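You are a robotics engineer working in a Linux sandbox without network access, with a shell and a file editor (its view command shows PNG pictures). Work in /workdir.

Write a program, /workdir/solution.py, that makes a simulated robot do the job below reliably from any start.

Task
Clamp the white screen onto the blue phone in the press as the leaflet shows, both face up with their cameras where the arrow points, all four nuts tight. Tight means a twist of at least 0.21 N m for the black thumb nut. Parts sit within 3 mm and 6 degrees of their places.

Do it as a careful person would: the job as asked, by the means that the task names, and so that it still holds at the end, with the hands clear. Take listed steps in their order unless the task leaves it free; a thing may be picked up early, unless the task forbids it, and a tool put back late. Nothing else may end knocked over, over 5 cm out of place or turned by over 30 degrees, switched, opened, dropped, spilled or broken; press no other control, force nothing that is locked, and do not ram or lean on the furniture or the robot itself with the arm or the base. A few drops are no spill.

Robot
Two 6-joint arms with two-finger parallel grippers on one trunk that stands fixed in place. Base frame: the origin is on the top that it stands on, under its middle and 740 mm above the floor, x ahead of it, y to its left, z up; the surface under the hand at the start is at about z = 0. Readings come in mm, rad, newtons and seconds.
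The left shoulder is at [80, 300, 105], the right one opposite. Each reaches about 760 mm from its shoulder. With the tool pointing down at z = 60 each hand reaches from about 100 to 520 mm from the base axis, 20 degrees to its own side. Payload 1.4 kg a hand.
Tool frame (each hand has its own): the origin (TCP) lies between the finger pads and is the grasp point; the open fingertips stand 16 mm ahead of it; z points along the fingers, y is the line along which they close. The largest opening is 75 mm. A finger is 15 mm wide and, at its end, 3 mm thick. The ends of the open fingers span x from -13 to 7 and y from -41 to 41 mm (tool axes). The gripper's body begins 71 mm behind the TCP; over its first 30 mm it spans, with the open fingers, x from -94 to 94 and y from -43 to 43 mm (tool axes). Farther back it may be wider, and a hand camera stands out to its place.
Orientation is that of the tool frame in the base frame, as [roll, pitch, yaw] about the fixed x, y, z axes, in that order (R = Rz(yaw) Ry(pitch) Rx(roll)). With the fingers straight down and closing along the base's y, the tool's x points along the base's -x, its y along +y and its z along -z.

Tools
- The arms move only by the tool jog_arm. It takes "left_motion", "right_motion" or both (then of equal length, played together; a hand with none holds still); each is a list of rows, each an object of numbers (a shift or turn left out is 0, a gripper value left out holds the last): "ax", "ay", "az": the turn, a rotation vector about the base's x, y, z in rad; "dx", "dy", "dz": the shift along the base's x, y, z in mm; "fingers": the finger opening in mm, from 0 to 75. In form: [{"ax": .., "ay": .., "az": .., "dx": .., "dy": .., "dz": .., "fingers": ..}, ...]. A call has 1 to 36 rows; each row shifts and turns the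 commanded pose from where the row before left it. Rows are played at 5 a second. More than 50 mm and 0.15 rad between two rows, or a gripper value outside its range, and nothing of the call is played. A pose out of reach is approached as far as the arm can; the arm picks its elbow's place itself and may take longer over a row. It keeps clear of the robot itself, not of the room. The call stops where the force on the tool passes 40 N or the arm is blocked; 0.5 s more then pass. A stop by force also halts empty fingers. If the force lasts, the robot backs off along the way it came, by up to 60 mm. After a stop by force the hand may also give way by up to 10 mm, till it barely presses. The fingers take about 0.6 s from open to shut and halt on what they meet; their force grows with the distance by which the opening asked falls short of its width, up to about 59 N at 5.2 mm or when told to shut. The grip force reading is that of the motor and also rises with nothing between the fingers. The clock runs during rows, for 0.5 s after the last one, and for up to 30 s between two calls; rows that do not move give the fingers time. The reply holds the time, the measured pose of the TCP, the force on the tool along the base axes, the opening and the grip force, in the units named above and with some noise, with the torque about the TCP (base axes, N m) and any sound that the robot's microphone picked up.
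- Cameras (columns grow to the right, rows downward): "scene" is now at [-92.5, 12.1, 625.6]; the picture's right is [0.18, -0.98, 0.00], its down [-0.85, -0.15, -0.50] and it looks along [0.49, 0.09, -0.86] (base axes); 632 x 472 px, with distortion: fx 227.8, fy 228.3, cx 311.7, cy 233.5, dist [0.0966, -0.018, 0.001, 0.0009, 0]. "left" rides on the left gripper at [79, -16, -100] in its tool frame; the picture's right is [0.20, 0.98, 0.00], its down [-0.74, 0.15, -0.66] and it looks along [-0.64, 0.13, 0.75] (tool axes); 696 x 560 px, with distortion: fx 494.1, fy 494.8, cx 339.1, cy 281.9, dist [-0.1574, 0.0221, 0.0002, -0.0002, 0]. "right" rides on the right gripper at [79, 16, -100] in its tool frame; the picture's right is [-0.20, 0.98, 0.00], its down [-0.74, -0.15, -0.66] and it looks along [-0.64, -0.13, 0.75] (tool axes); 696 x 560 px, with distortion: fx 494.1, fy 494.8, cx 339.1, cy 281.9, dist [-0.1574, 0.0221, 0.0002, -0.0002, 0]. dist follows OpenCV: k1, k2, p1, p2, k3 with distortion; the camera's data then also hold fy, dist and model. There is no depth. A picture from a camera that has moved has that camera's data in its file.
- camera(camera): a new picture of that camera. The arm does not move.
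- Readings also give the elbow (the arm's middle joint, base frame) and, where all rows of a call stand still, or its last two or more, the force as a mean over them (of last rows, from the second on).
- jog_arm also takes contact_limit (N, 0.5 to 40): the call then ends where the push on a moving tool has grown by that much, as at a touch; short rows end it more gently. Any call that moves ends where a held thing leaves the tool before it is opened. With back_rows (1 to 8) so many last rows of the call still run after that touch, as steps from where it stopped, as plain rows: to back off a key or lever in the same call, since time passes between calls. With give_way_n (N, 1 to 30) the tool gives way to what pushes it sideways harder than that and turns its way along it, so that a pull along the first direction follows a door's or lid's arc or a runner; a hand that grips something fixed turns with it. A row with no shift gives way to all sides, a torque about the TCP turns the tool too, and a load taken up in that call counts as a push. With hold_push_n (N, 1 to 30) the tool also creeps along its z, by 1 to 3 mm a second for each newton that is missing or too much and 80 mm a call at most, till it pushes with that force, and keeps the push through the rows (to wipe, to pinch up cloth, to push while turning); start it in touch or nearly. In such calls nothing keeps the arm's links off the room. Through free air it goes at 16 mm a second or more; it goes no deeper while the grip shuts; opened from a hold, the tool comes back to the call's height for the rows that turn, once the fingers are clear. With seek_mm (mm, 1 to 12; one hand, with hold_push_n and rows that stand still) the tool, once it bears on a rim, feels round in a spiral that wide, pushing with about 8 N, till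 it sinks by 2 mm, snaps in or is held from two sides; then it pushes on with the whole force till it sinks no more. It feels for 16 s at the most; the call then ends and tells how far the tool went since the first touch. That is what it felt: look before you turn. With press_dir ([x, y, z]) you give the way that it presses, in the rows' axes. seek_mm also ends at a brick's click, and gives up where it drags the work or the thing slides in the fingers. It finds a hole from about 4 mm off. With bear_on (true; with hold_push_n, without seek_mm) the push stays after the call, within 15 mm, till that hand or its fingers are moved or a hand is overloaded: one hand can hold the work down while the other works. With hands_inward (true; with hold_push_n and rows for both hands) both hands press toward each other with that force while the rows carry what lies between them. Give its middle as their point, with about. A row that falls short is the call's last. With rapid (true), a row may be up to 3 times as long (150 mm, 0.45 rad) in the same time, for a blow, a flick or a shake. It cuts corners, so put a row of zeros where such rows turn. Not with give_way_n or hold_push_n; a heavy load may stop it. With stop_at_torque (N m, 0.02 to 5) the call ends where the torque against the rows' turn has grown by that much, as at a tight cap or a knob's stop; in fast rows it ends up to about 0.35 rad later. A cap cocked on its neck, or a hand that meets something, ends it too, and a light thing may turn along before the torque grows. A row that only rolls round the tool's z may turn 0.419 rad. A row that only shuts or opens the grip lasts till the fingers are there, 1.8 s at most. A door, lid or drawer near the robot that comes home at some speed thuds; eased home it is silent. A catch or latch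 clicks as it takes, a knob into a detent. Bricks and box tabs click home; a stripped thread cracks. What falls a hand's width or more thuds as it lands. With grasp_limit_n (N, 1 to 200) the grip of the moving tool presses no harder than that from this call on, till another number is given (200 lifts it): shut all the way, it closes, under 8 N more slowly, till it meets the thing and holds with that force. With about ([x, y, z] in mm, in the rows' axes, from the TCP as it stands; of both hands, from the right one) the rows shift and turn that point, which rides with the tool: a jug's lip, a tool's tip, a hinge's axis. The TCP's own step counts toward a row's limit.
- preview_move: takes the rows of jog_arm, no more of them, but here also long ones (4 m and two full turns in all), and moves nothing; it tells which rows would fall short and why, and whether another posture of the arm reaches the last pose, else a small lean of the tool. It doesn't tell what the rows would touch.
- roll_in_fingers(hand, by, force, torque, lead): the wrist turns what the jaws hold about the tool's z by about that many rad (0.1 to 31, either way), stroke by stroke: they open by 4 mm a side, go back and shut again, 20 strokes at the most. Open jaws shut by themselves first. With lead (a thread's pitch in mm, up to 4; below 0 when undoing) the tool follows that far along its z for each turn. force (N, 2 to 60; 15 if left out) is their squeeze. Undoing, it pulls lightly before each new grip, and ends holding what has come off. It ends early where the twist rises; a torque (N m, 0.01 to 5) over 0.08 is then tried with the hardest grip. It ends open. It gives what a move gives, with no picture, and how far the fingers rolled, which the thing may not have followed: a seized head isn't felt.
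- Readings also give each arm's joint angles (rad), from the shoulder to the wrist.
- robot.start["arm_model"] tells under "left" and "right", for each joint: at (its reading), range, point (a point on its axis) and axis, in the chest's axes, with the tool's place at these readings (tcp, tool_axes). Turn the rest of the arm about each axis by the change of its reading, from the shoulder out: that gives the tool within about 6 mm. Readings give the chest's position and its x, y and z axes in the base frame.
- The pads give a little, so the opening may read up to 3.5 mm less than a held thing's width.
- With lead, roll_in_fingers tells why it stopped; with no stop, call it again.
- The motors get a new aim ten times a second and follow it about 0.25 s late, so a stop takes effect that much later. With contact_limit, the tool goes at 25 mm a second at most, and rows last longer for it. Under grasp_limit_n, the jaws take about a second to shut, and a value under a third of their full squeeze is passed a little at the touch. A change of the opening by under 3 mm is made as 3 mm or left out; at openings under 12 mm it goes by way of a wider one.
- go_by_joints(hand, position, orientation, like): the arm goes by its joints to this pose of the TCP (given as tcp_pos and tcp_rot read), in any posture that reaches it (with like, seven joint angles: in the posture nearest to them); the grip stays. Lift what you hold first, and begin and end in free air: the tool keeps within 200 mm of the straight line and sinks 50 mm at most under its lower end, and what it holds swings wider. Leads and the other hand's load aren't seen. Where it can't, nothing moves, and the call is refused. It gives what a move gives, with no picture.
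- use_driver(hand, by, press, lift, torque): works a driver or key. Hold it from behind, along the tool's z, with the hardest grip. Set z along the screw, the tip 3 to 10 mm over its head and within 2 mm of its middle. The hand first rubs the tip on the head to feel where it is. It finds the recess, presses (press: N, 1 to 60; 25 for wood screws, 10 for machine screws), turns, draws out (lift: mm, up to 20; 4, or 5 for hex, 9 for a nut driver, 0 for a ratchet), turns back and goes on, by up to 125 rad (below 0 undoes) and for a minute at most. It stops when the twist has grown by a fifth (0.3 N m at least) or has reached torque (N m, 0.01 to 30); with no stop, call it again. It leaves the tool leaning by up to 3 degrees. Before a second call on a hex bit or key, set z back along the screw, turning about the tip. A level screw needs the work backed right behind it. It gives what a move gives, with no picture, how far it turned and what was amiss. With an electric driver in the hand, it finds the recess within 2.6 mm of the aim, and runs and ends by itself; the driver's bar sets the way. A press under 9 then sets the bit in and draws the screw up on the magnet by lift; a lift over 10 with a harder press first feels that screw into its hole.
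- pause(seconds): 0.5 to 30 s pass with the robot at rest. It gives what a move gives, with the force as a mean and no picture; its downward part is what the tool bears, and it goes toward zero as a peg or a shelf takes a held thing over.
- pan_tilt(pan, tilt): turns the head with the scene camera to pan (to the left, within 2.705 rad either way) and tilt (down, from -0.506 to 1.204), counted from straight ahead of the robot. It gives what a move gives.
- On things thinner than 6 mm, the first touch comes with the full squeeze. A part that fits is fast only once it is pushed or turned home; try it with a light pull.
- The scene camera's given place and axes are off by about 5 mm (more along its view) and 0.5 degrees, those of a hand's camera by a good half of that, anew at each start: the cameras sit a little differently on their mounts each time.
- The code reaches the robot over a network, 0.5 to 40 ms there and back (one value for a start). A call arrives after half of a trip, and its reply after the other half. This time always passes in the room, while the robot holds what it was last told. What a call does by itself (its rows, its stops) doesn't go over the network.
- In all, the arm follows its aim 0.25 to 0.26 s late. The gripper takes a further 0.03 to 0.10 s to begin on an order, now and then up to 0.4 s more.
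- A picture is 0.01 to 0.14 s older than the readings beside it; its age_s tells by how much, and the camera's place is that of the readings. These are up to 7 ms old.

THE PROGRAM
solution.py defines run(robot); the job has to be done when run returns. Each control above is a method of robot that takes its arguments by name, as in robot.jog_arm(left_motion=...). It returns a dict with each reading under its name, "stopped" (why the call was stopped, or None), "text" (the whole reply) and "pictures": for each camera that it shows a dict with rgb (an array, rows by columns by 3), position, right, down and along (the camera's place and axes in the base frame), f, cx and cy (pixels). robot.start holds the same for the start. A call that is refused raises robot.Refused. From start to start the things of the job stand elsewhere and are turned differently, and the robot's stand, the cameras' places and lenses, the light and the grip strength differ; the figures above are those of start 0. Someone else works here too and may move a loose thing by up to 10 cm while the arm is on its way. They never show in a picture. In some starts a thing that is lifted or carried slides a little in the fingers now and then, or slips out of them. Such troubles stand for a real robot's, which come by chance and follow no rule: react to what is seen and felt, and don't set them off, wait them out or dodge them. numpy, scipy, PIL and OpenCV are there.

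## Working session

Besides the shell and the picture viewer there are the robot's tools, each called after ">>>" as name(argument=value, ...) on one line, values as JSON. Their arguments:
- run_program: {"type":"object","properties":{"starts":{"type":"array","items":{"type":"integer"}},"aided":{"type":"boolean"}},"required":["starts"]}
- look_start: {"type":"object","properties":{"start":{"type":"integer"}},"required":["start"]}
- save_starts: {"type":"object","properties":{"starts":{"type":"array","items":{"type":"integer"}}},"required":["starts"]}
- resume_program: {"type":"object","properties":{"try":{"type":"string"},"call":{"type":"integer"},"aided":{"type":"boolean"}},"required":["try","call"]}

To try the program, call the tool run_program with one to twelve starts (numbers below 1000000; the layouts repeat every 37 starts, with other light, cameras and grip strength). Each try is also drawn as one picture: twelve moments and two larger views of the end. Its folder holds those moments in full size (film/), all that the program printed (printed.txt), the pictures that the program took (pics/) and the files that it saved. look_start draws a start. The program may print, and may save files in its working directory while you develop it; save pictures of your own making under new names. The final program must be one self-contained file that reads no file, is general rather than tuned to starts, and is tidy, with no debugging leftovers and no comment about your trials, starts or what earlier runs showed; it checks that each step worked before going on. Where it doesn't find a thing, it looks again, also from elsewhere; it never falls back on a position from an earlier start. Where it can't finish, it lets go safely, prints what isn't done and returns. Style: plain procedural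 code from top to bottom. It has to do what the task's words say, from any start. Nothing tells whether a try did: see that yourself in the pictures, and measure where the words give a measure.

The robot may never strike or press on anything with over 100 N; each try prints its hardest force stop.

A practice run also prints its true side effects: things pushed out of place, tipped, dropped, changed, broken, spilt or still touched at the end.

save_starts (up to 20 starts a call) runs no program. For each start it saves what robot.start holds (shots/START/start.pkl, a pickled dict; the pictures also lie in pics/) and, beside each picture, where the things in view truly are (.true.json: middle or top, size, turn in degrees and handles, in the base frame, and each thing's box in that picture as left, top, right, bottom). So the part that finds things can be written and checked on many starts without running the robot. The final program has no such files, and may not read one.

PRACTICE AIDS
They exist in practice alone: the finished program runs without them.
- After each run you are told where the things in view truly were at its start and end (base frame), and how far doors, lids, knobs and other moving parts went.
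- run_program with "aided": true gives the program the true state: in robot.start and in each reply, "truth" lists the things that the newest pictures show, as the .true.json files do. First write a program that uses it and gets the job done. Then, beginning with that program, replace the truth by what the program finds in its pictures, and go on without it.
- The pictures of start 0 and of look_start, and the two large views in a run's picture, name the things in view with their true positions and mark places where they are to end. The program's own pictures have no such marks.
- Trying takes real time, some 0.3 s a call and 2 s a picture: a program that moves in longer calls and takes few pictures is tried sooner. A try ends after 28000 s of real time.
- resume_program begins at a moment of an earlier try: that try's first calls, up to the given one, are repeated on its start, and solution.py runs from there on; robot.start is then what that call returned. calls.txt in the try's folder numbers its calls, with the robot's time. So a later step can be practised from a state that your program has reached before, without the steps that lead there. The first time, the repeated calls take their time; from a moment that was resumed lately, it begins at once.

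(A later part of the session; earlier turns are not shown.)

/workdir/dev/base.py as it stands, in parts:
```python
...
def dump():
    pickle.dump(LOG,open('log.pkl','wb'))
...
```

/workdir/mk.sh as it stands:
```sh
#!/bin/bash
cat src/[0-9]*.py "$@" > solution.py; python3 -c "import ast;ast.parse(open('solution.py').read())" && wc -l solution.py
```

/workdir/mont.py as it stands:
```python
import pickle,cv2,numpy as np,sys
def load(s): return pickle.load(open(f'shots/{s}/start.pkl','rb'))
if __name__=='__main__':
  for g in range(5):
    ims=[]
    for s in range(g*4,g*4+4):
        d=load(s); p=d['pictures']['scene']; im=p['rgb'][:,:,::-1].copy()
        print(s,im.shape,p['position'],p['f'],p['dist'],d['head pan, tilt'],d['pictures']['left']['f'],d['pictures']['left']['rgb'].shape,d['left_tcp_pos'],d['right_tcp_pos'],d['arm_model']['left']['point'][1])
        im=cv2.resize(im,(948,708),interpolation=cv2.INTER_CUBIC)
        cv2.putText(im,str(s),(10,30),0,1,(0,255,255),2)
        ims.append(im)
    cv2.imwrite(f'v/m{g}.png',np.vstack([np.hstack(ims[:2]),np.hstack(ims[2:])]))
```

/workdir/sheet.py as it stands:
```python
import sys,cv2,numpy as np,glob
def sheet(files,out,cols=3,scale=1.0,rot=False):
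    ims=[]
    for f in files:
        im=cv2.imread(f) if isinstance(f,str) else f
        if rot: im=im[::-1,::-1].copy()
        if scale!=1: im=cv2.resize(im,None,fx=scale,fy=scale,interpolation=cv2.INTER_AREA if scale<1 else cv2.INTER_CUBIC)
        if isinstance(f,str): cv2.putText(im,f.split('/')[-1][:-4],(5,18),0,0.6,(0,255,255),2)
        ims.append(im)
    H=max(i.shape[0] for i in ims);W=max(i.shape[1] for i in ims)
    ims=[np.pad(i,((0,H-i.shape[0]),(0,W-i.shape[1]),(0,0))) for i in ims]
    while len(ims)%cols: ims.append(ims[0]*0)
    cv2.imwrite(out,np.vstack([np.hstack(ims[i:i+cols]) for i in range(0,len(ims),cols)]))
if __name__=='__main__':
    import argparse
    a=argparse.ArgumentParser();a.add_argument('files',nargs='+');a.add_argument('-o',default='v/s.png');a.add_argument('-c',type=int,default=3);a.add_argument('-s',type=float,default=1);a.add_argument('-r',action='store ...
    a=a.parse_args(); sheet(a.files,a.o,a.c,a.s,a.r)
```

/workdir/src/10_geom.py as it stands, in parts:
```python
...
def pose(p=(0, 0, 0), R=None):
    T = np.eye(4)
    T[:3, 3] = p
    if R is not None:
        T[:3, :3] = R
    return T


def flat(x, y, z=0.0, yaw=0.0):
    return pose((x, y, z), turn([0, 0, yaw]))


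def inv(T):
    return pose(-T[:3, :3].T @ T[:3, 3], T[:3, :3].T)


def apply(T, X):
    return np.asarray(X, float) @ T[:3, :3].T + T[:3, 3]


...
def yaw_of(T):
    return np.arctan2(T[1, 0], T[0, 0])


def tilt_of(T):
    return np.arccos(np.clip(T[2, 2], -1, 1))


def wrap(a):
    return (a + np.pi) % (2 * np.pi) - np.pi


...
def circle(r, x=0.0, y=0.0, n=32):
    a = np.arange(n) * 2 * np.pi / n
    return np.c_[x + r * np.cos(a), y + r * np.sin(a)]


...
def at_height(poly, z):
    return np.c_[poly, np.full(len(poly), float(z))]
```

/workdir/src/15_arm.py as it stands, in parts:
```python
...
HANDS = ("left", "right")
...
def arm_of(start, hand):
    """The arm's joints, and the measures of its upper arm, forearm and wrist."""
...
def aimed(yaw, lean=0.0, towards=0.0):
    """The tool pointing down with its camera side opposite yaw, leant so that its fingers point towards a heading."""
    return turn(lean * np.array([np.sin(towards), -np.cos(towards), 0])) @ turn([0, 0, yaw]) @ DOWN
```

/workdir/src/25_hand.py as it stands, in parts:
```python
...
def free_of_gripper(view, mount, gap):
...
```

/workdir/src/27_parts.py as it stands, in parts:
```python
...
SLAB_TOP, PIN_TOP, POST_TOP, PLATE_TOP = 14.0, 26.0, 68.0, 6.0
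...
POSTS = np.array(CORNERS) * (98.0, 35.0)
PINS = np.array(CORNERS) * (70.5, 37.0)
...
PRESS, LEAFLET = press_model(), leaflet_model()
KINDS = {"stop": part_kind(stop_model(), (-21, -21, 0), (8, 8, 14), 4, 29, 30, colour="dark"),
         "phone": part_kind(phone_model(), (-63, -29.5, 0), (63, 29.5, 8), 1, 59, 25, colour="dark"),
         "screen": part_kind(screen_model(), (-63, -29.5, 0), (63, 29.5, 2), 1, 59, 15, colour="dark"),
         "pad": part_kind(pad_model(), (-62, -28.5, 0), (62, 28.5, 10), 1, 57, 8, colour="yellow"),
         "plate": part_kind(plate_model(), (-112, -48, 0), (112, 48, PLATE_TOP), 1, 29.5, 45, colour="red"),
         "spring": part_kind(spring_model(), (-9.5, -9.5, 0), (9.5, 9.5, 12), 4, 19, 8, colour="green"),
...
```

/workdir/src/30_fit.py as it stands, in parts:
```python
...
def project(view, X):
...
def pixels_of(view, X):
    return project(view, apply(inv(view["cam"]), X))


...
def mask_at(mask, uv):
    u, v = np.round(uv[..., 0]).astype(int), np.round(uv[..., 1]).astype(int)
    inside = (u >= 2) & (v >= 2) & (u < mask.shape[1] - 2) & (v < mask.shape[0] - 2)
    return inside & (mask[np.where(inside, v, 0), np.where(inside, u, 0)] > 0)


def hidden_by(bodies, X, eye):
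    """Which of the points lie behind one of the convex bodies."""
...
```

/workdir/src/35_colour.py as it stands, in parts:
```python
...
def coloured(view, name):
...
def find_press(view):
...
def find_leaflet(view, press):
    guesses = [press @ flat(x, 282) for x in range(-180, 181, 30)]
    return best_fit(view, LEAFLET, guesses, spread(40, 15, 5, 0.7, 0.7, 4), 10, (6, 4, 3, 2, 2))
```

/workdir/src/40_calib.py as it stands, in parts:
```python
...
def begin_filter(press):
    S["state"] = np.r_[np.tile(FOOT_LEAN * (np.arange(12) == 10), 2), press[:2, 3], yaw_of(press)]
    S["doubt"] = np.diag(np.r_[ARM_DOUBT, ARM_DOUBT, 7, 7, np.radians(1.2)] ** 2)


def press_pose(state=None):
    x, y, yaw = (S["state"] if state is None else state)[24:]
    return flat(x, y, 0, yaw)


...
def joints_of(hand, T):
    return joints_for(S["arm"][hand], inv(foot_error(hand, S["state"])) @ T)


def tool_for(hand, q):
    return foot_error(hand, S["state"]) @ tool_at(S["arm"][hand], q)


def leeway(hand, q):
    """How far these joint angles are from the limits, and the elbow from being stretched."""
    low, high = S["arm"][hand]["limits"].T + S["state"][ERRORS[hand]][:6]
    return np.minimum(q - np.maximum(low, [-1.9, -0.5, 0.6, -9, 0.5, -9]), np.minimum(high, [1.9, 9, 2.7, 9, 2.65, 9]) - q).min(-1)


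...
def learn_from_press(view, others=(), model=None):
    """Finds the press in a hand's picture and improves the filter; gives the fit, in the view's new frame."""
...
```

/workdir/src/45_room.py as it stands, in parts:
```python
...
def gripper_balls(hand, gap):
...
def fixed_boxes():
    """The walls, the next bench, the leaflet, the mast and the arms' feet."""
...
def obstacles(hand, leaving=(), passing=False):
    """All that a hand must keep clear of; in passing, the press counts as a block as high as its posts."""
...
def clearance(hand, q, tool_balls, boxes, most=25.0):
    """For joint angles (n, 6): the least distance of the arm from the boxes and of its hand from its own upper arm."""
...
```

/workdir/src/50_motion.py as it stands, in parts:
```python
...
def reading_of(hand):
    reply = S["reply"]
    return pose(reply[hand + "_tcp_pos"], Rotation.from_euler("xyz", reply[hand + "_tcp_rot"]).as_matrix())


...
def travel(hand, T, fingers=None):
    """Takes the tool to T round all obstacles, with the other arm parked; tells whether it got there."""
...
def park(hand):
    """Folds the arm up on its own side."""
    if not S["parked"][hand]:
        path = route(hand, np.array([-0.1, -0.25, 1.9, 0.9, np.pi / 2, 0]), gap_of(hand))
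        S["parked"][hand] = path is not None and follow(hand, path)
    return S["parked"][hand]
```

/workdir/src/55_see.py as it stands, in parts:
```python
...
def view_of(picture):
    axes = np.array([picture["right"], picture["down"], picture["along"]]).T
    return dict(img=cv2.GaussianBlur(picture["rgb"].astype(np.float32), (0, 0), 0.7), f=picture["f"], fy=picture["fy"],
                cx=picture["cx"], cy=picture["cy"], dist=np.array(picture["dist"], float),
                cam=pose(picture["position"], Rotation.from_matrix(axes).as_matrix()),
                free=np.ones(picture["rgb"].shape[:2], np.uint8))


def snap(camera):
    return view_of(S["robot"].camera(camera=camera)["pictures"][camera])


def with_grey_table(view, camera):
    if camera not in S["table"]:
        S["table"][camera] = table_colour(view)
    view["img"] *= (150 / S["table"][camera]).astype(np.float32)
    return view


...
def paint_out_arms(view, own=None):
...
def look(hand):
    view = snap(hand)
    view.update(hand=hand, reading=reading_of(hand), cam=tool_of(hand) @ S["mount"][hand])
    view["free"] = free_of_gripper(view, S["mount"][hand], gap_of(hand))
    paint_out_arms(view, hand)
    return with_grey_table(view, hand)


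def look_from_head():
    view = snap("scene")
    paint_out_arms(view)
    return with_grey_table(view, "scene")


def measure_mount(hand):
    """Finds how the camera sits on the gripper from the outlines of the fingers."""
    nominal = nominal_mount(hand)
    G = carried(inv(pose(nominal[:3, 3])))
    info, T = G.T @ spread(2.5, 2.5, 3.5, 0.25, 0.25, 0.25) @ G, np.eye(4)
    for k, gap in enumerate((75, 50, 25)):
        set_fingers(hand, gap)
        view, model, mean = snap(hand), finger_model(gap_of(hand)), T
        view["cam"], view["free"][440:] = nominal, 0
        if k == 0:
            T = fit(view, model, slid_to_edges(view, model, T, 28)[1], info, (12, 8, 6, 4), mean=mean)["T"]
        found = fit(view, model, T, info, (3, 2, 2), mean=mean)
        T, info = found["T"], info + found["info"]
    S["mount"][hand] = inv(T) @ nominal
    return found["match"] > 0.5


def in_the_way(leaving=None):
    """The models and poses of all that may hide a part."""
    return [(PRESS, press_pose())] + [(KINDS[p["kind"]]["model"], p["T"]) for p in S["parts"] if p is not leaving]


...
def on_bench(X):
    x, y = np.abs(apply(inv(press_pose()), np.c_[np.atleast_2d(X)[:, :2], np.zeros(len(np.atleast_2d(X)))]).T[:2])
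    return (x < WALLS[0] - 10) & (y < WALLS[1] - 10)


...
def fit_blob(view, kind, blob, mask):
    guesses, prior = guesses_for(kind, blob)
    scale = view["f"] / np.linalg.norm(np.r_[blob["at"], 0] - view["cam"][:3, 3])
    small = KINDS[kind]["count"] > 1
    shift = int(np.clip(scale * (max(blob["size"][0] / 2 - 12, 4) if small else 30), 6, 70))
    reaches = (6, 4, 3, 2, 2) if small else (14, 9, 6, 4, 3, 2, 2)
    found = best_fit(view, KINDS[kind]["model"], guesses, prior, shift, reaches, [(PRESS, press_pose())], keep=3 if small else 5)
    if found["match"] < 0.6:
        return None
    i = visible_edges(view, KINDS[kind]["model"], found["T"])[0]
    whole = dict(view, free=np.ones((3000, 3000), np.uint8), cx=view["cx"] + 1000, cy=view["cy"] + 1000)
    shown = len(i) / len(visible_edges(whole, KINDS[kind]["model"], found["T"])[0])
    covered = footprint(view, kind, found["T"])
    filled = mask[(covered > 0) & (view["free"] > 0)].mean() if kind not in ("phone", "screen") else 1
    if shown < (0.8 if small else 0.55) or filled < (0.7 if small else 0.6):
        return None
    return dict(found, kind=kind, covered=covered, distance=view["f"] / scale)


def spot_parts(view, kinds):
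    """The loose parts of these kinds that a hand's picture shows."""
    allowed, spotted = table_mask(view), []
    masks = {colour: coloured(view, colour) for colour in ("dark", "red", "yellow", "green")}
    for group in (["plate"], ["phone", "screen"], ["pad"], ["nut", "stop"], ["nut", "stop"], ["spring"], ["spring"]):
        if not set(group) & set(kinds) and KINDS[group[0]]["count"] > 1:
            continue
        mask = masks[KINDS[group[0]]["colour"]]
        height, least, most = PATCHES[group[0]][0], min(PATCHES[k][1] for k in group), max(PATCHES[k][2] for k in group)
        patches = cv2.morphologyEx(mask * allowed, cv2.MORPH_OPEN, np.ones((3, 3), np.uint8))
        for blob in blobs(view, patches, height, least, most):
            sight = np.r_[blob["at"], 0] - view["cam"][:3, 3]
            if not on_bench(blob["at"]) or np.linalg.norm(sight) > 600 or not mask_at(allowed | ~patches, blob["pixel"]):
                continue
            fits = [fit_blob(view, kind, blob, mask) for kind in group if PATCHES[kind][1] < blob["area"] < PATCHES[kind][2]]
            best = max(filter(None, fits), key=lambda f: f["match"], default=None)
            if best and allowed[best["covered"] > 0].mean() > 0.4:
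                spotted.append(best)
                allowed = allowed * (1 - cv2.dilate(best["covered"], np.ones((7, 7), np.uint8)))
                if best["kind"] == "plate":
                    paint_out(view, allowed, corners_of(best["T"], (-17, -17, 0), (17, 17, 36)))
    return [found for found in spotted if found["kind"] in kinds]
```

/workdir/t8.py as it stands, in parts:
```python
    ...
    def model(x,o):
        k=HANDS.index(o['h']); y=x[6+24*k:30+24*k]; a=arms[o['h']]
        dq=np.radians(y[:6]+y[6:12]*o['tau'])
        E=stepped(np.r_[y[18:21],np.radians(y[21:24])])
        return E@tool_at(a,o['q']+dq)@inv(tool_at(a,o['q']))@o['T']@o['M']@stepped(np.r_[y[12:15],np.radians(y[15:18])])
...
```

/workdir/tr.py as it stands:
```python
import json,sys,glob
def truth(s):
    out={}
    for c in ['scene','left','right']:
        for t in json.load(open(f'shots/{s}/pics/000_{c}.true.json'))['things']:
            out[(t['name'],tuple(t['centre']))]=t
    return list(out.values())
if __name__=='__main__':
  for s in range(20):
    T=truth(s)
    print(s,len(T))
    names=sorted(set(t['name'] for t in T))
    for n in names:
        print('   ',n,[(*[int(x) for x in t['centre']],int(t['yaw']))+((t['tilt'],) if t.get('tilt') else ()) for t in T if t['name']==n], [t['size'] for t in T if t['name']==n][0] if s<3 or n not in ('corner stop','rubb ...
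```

View /workdir/v/m0.png

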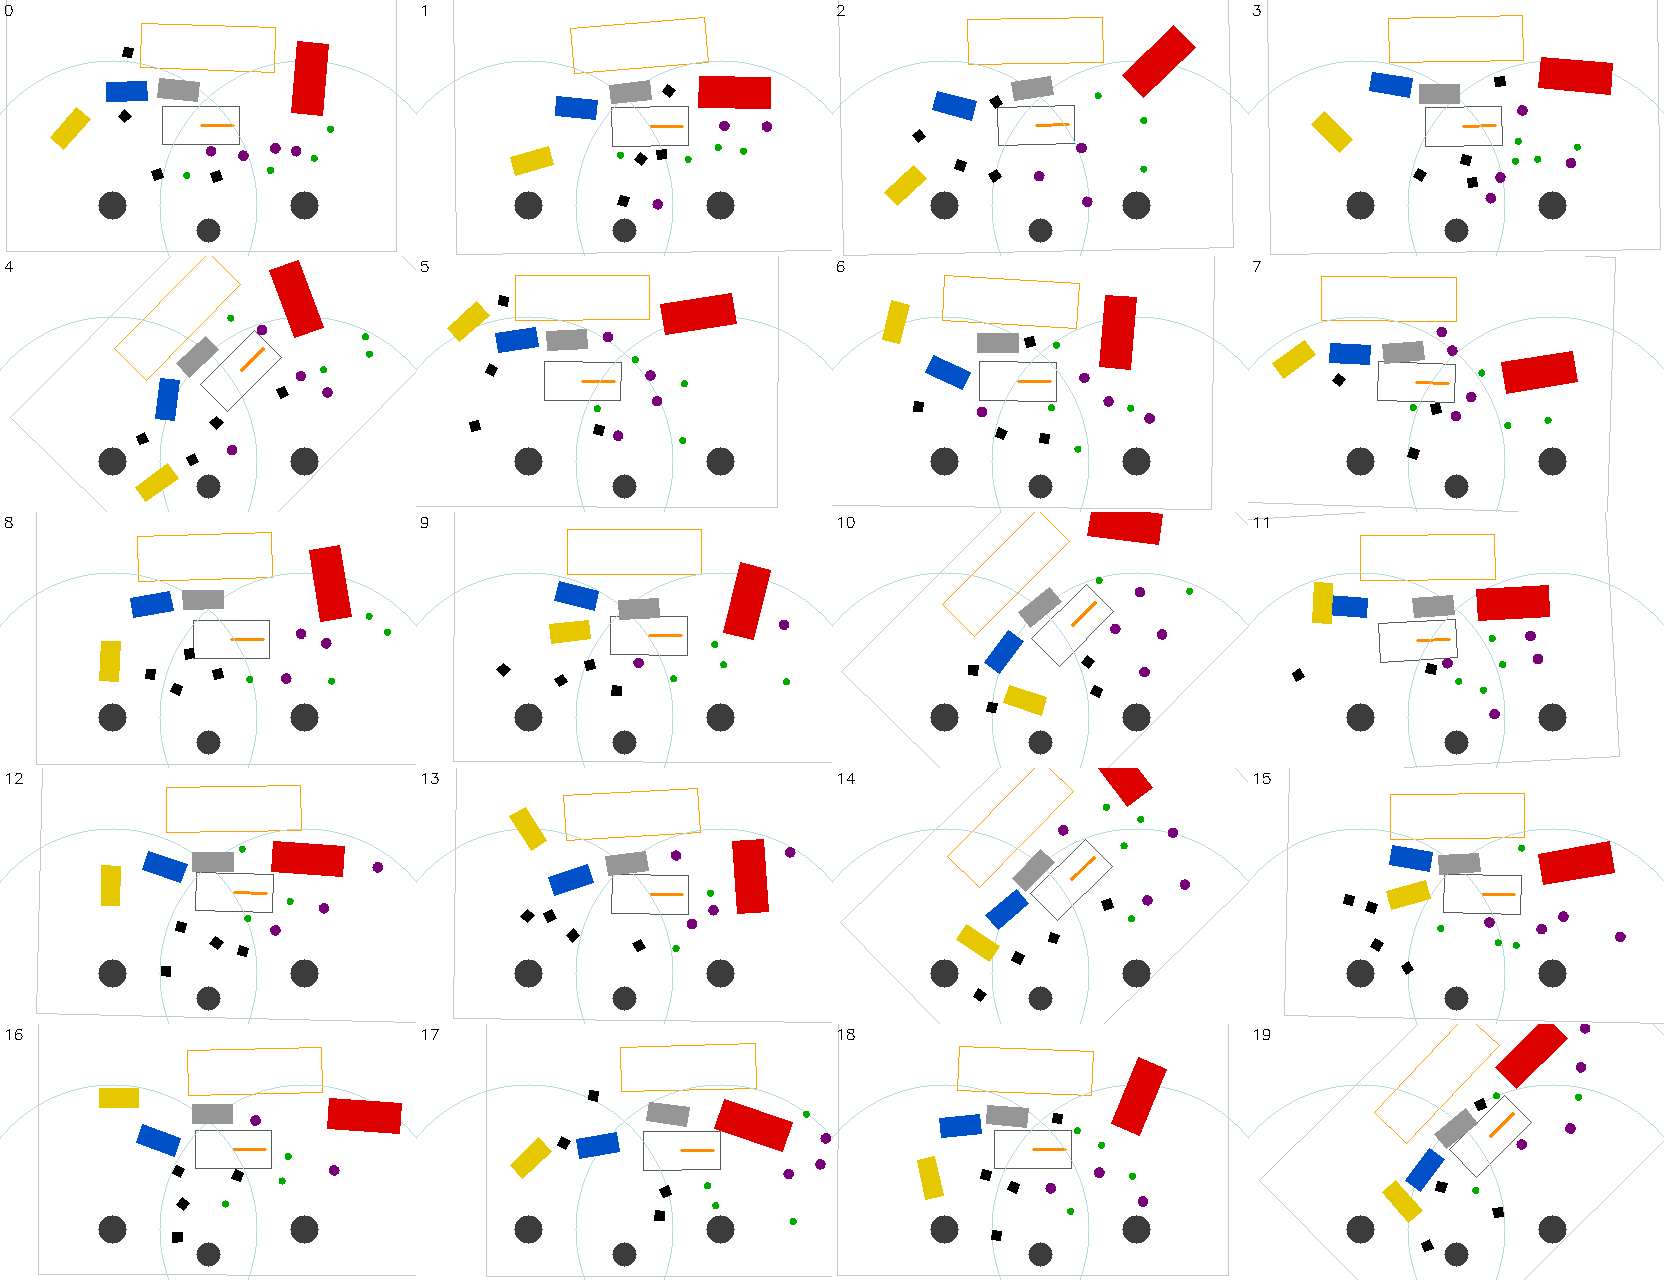

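View /workdir/v/m1.png

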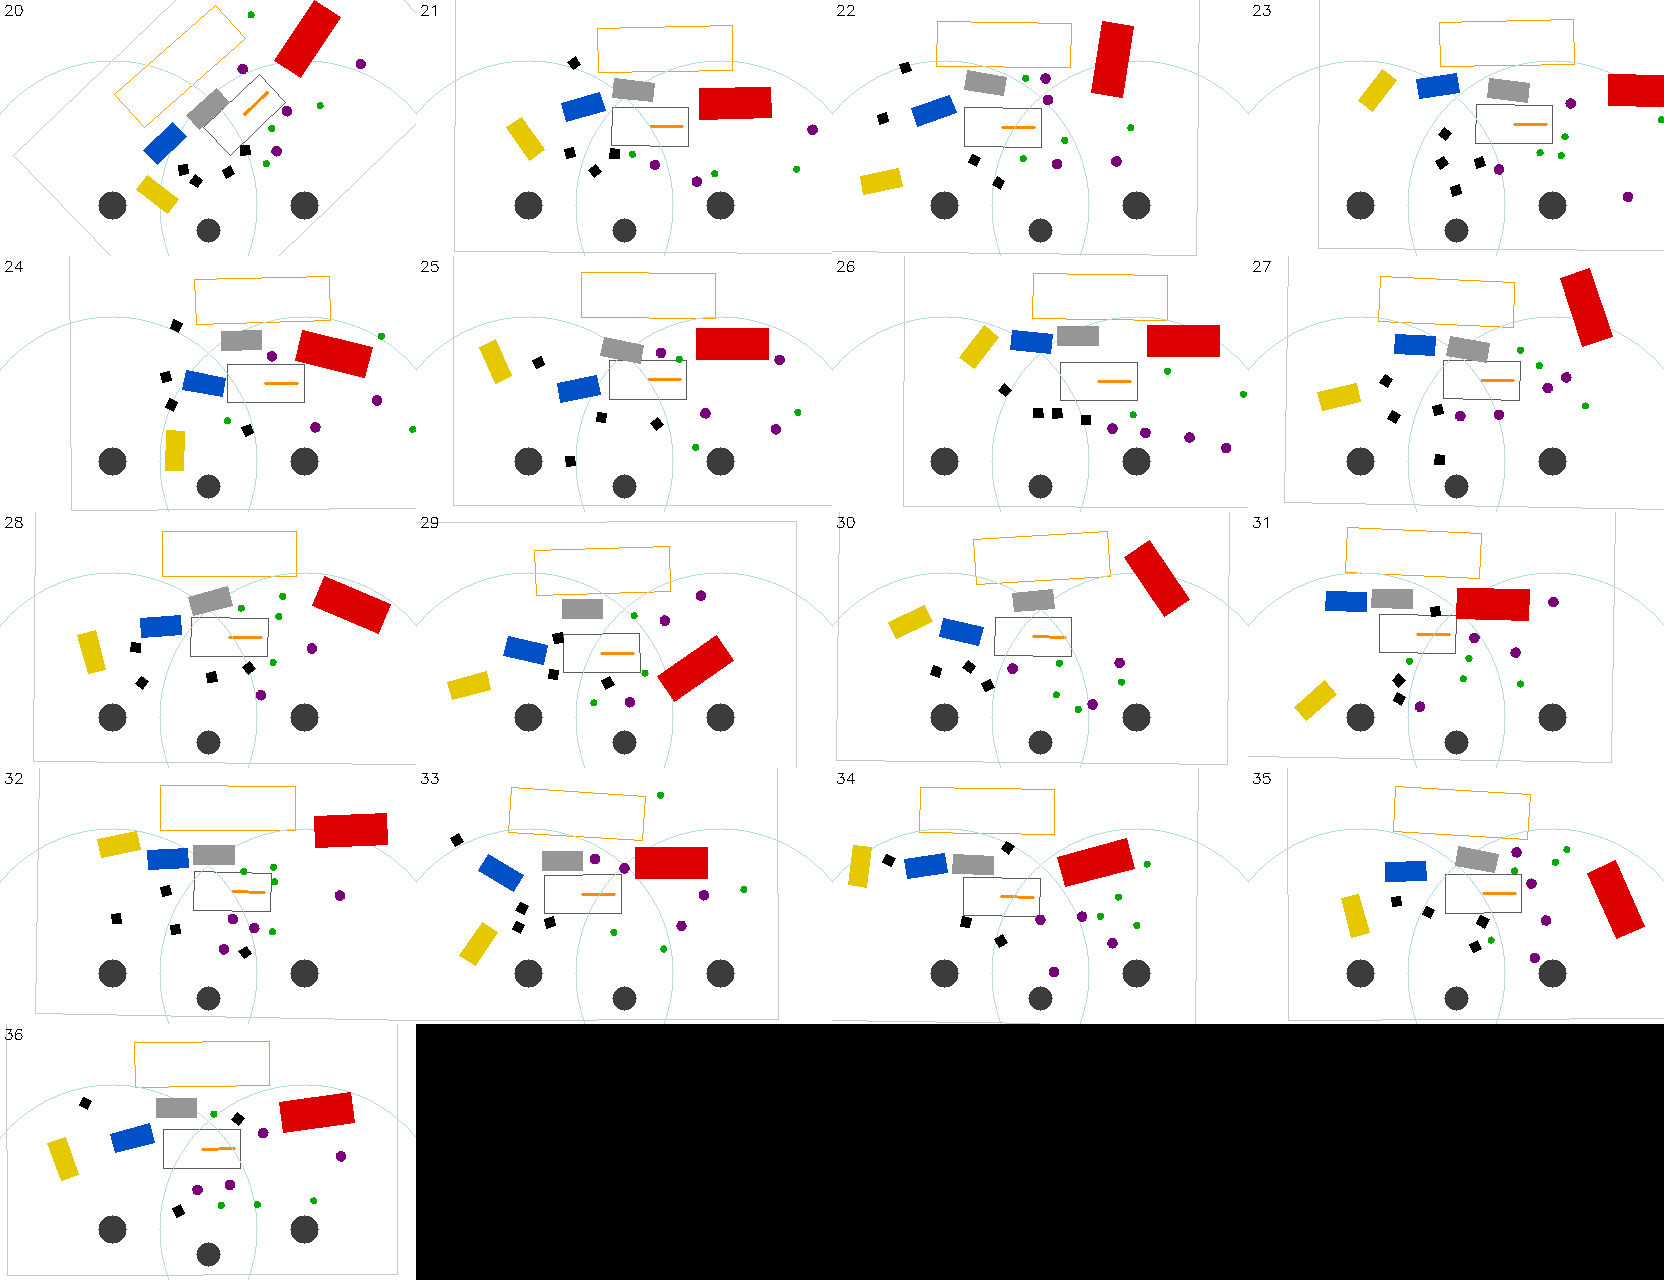

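```bash
cd /workdir && python3 - <<'E'
from dv import *
import mont
from tr import truth
st=mont.load(0)
for h in HANDS: print(arm_of(st,h)['limits'].T, arm_of(st,h)['side'])
P=pickle.load(open('press.pkl','rb'))
for s in range(37):
    o=[]
    for t in truth(s):
        if t['name'] in('white screen','blue phone body'):
            o.append('%s z%d t%s y%d'%(t['name'][:5],t['centre'][2],t['tilt'],np.degrees(wrap(np.radians(t['yaw'])-yaw_of(P[s])))))
    print(s,' | '.join(sorted(set(o))),end=' ;; ' if s%2==0 else '\n')
E
cat > src/58_survey.py <<'E'

# ---------------------------------------------------------------- searching the bench


def vantage_points(hand):
    """Joint angles from which the hand's camera looks down on the bench."""
    foot = S["arm"][hand]["shoulder"][0] * (1, 1, 0)
    poses = [pose(foot + (r * np.cos(a), r * np.sin(a), z), aimed(a + b, lean, a + b))
             for a in np.arange(-1.8, 1.81, 0.2) for r in (170, 230, 290, 350, 410) for z in (135, 190)
             for b in (-1.4, -0.7, 0, 0.7, 1.4) for lean in (-0.4, -0.1, 0.2)]
    q = joints_of(hand, np.array(poses))
    q = q[leeway(hand, q) > 0.12]
    return q[clearance(hand, q, gripper_balls(hand, 75), fixed_boxes()) > 22]


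def sight(hand, cameras, X):
    """How well the hand's camera sees the points from each of these poses (0 to 1)."""
    way = X - cameras[:, None, :3, 3]
    local, distance = way @ cameras[:, :3, :3], np.linalg.norm(way, axis=-1)
    inside = mask_at(S["lens"][hand]["free"], project(S["lens"][hand], local)) & (local[..., 2] > 0.6 * distance)
    return inside * np.clip((600 - distance) / 250, 0, 1) * np.clip((-way[..., 2] / distance - 0.35) / 0.35, 0, 1)


def outlooks(hand, X):
    """The hand's vantage points, and how well each shows the points."""
    q = S["vantage"][hand]
    cameras = np.array_split(tool_for(hand, q) @ S["mount"][hand], 20)
    return q, np.vstack([sight(hand, some, X).astype(np.float32) for some in cameras])


def go_to_best(hand, q, worth):
    """Takes the hand to the vantage point that is worth most and can be reached; gives its index, or None."""
    for k in np.argsort(-worth)[:40]:
        if worth[k] > 0 and clearance(hand, q[k:k + 1], gripper_balls(hand, 75), obstacles(hand, passing=True))[0] > 12:
            if travel(hand, tool_for(hand, q[k]), 75):
                return k
    return None


def calibrate(hand):
    """Looks at the press from several sides, to learn the arm's errors."""
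    q, seen = outlooks(hand, apply(press_pose(), at_height(np.vstack([POSTS, PINS / 2, [(0, 0)]]), SLAB_TOP)))
    worth, good = seen.mean(1), 0
    for _ in range(8):
        k = go_to_best(hand, q, worth)
        if k is None:
            break
        view = look(hand)
        if learn_from_press(view):
            good += 1
            if good > 1:
                note_parts(view)
        if good == 3:
            return True
        worth = worth * (1 - 0.9 * np.exp(-((q - q[k]) ** 2).sum(1) / 1.5))
    return good > 1


def loose(kind):
    return [part for part in S["parts"] if part["kind"] == kind and not part["placed"]]


def lacking(kinds):
    return [kind for kind in kinds if sum(part["kind"] == kind for part in S["parts"]) < KINDS[kind]["count"]]


def is_gone(view, part):
    """Whether a picture plainly shows the bare bench where the part was."""
    kind = KINDS[part["kind"]]
    X = apply(part["T"], at_height(np.vstack([circle(r, n=8) for r in (5.5, 7)]), kind["high"][2]))
    X = np.vstack([X, apply(part["T"], [(x, 0, kind["high"][2]) for x in np.linspace(kind["low"][0], 0, 8)[2:-2]])])
    uv, eye = pixels_of(view, X), view["cam"][:3, 3]
    if not mask_at(view["free"], uv).all() or not 0 < apply(inv(view["cam"]), X)[0, 2] < 450:
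        return False
    if any(hidden_by(model["bodies"], apply(inv(T), X), apply(inv(T), eye)).any() for model, T in in_the_way(part)):
        return False
    return not mask_at(cv2.dilate(coloured(view, kind["colour"]), np.ones((15, 15), np.uint8)), uv).any()


def note_parts(view):
    """Brings the list of loose parts up to date with a picture."""
    spotted = spot_parts(view)
    S["parts"] = [part for part in S["parts"] if part["placed"] or part is S["held"] or not is_gone(view, part)]
    for found in spotted:
        new = dict(kind=found["kind"], T=found["T"], placed=False, worth=found["match"] - found["distance"] / 1500)
        single = KINDS[found["kind"]]["count"] == 1
        same = [part for part in S["parts"] if (single and part["kind"] == new["kind"])
                or (not part["placed"] and np.linalg.norm(middle_of(part) - middle_of(new)) < 18)]
        if not same:
            S["parts"].append(new)
        elif not same[0]["placed"] and same[0] is not S["held"] and new["worth"] > same[0]["worth"]:
            same[0].update(new)


def middle_of(part):
    kind = KINDS[part["kind"]]
    return apply(part["T"], (kind["low"] + kind["high"]) / 2)


def search(kinds, around=None, views=30):
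    """Looks over the bench, first around a point, until all parts of these kinds are known."""
    X = at_height(np.stack(np.meshgrid(np.arange(-60, 800, 30), np.arange(-900, 901, 30)), -1).reshape(-1, 2), 5)
    X = X[on_bench(X) & (np.abs(apply(inv(S["leaflet"]), X)[:, :2] - (0, 100)) > (200, 190)).any(1)]
    centre, radius = (press_pose()[:3, 3], 350) if around is None else (around, 110)
    weight = 1 / (1 + (np.linalg.norm(X - centre, axis=1) / radius) ** 4)
    options = {hand: outlooks(hand, X) for hand in HANDS}
    for _ in range(views):
        if not lacking(kinds):
            break
        worth = {hand: options[hand][1] @ weight * (0.6 if S["parked"][hand] else 1) for hand in HANDS}
        hand = max(HANDS, key=lambda h: worth[h].max())
        q, seen = options[hand]
        k = go_to_best(hand, q, worth[hand])
        if k is None:
            seen[np.argsort(-worth[hand])[:40]] = 0
            continue
        view = look(hand)
        learn_from_press(view, in_the_way()[1:])
        note_parts(view)
        hidden = hidden_by(PRESS["bodies"], apply(inv(press_pose()), X), apply(inv(press_pose()), view["cam"][:3, 3]))
        weight = weight * (1 - np.where(hidden, 0.4, 0.9) * seen[k])
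        seen[((q - q[k]) ** 2).sum(1) < 0.2] = 0
    return not lacking(kinds)


def find_fixtures():
    """Finds the press and the leaflet with the head's camera, turning the head if it must."""
    view = view_of(S["reply"]["pictures"]["scene"])
    for pan, tilt in ((0, 1.0), (0.4, 0.9), (-0.4, 0.9), (0, 0.75), (None, None)):
        press = find_press(with_grey_table(view, "scene"))
        if press["match"] > 0.4:
            leaflet = find_leaflet(view, press["T"])
            if leaflet["match"] > 0.3:
                begin_filter(press["T"])
                S["leaflet"] = flat(*leaflet["T"][:2, 3], 0, yaw_of(leaflet["T"]))
                return True
        if pan is not None:
            S["reply"] = S["robot"].pan_tilt(pan=pan, tilt=tilt)
            view = snap("scene")
    return False


def get_ready(robot):
    """Finds the press, measures the hands and finds the parts; tells whether the work can begin."""
    S.clear()
    S.update(robot=robot, reply=robot.start, arm={hand: arm_of(robot.start, hand) for hand in HANDS}, parts=[], held=None,
             parked=dict.fromkeys(HANDS, False), mount={}, table={}, lens={}, vantage={})
    S["aim"] = {hand: reading_of(hand) for hand in HANDS}
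    if not find_fixtures():
        return False
    for hand in HANDS:
        measure_mount(hand)
        S["vantage"][hand] = vantage_points(hand)
    for hand in HANDS:
        park(hand)
    if not all(calibrate(hand) for hand in HANDS):
        return False
    search(KINDS)
    return True
E
python3 - <<'E'
import re
p='/workdir/src/55_see.py'; s=open(p).read()
s=s.replace('''    S["mount"][hand] = inv(T) @ nominal
    return found["match"] > 0.5
''','''    S["mount"][hand] = inv(T) @ nominal
    free = free_of_gripper(view, S["mount"][hand], 75)
    S["lens"][hand] = dict(view, free=cv2.erode(free, np.ones((51, 51), np.uint8), borderValue=0))
''')
s=s.replace('''def look_from_head():
    view = snap("scene")
    paint_out_arms(view)
    return with_grey_table(view, "scene")


''','')
s=s.replace('''def spot_parts(view, kinds):
    """The loose parts of these kinds that a hand's picture shows."""''','''def spot_parts(view):
    """The loose parts that a hand's picture shows."""''')
s=s.replace('''        if not set(group) & set(kinds) and KINDS[group[0]]["count"] > 1:
            continue
''','''        if all(sum(p["kind"] == kind and p["placed"] for p in S["parts"]) == KINDS[kind]["count"] for kind in group):
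            continue
''')
s=s.replace('''    return [found for found in spotted if found["kind"] in kinds]''','''    return spotted''')
s=s.replace('''    if found["match"] < 0.6:
        return None
    i = vis''','''    if found["match"] < (0.65 if kind in ("spring", "pad", "plate") else 0.76):
        return None
    i = vis''')
open(p,'w').write(s)
E
cat > dev/dbg.py <<'E'

# ======== dev only
import pickle,time,traceback,os
np.set_printoptions(precision=1,suppress=True,linewidth=200)
D=dict(calls=0,pics=0,t0=time.time(),truth={})
NAME={'corner stop':'stop','blue phone body':'phone','white screen':'screen','yellow foam pad':'pad','red press plate':'plate','rubber spring':'spring','black thumb nut':'nut'}
class Spy:
    def __init__(s,r): s.r=r; s.start=r.start; s.Refused=r.Refused
    def __getattr__(s,n):
        f=getattr(s.r,n)
        def g(**k):
            r=f(**k); D['calls']+=1; D['clock']=r.get('clock')
            if n=='camera': D['pics']+=1; D['pic']=r['pictures'][k['camera']]
            if r.get('truth'): D['truth']=r['truth']
            if r.get('stopped') or 'out of reach' in r['text']: say('  STOP',n,r.get('stopped'),[l for l in r['text'].split('\n') if 'reach' in l][:1])
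            for l in r['text'].split('\n'):
                if any(w in l.lower() for w in ('sound','heard','thud','click','crack')): say('  SOUND',l[:150])
            return r
        return g
def say(*a): print('[%d p%d %.0fs]'%(D['calls'],D['pics'],D.get('clock') or 0),*a,flush=True)
def plain(): return {k:v for k,v in S.items() if k not in('robot','lens','vantage')}|{'reply':{k:v for k,v in S['reply'].items() if k!='pictures'}}
def keep(name,full=False):
    d=plain()
    if full: d.update(lens={h:{k:v for k,v in l.items() if k not in('img','slopes')} for h,l in S['lens'].items()},vantage=S['vantage'])
    d['D']={k:D[k] for k in('calls','pics')}
    os.makedirs('st',exist_ok=True); pickle.dump(d,open('st/%s.pkl'%name,'wb'))
def hook(name,after=None,before=None):
    f=globals()[name]
    def g(*a,**k):
        if before: before(*a,**k)
        r=f(*a,**k)
        if after: after(r,*a,**k)
        return r
    globals()[name]=g
def _look(v,hand,*a):
    d=plain(); d['view']={k:x for k,x in v.items() if k not in('img','free')}; d['jpg']=cv2.imencode('.png',D['pic']['rgb'])[1]; d['free']=np.packbits(v['free'])
    os.makedirs('st',exist_ok=True); pickle.dump(d,open('st/p%d.pkl'%D['pics'],'wb'))
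hook('look',_look)
def ps(T): return '(%.1f %.1f %.1f y%.1f t%.1f)'%(*T[:3,3],np.degrees(yaw_of(T)),np.degrees(tilt_of(T)))
hook('learn_from_press',lambda r,v,*a: say('press',v['hand'],'none' if r is None else '%.2f %d %s'%(r['match'],r['length'],ps(press_pose()))))
hook('spot_parts',lambda r,v: say('spot',' '.join('%s%.2f@%d,%d'%(f['kind'],f['match'],*f['T'][:2,3]) for f in r)))
hook('travel',lambda r,*a,**k: r or say('TRAVEL FAILED',a[0],ps(a[1])))
hook('park',lambda r,*a,**k: r or say('PARK FAILED',a[0]))
E
cat > dev/e3.py <<'E'
def run(robot):
    ok=get_ready(Spy(robot)); keep('ready',True)
    say('READY',ok,'lacking',lacking(KINDS),len(S['parts']),'real %.0f'%(time.time()-D['t0']))
E
./mk.sh dev/dbg.py dev/e3.py
```

```text
[[-2.58 -1.54  0.03 -1.54  0.03 -2.06]
 [ 3.02  2.06  3.05  1.54  3.11  2.06]] 1.0
[[-2.58 -1.54  0.03 -1.54  0.03 -2.06]
 [ 3.02  2.06  3.05  1.54  3.11  2.06]] -1.0
0 blue  z15 t0 y0 | white z12 t0 y-5 ;; 1 blue  z9 t11 y-5 | white z12 t0 y5
2 blue  z10 t13 y-16 | white z10 t7 y7 ;; 3 blue  z14 t16 y-9 | white z11 t20 y-1
4 blue  z15 t0 y37 | white z12 t0 y-2 ;; 5 blue  z14 t15 y8 | white z12 t0 y2
6 blue  z4 t0 y-24 | white z12 t0 y0 ;; 7 blue  z15 t0 y-1 | white z10 t14 y6
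8 blue  z15 t7 y9 | white z12 t7 y0 ;; 9 blue  z14 t14 y-13 | white z9 t16 y3
10 blue  z15 t0 y6 | white z12 t7 y-5 ;; 11 blue  z15 t0 y-7 | white z1 t0 y0
12 blue  z14 t13 y-17 | white z11 t20 y1 ;; 13 blue  z5 t2 y18 | white z10 t14 y7
14 blue  z15 t0 y-3 | white z12 t0 y0 ;; 15 blue  z15 t0 y-8 | white z10 t15 y5
16 blue  z4 t0 y-19 | white z12 t0 y0 ;; 17 blue  z4 t0 y9 | white z12 t0 y-8
18 blue  z12 t13 y6 | white z12 t0 y-4 ;; 19 blue  z13 t14 y8 | white z12 t17 y-5
20 blue  z15 t0 y0 | white z10 t16 y0 ;; 21 blue  z10 t13 y17 | white z12 t0 y-5
22 blue  z9 t11 y19 | white z12 t0 y-8 ;; 23 blue  z15 t0 y8 | white z11 t9 y-6
24 blue  z8 t3 y-11 | white z12 t0 y0 ;; 25 blue  z4 t0 y12 | white z11 t14 y-10
26 blue  z15 t0 y-5 | white z12 t21 y0 ;; 27 blue  z15 t0 y-2 | white z12 t16 y-9
28 blue  z4 t0 y4 | white z12 t0 y15 ;; 29 blue  z4 t0 y-13 | white z12 t0 y0
30 blue  z4 t0 y-12 | white z9 t7 y5 ;; 31 blue  z15 t0 y-1 | white z12 t0 y0
32 blue  z15 t0 y4 | white z12 t0 y1 ;; 33 blue  z10 t13 y-32 | white z12 t0 y0
34 blue  z15 t0 y8 | white z9 t16 y-1 ;; 35 blue  z11 t13 y0 | white z11 t9 y-11
36 blue  z4 t0 y14 | white z12 t0 y0 ;; 1336 solution.py
```

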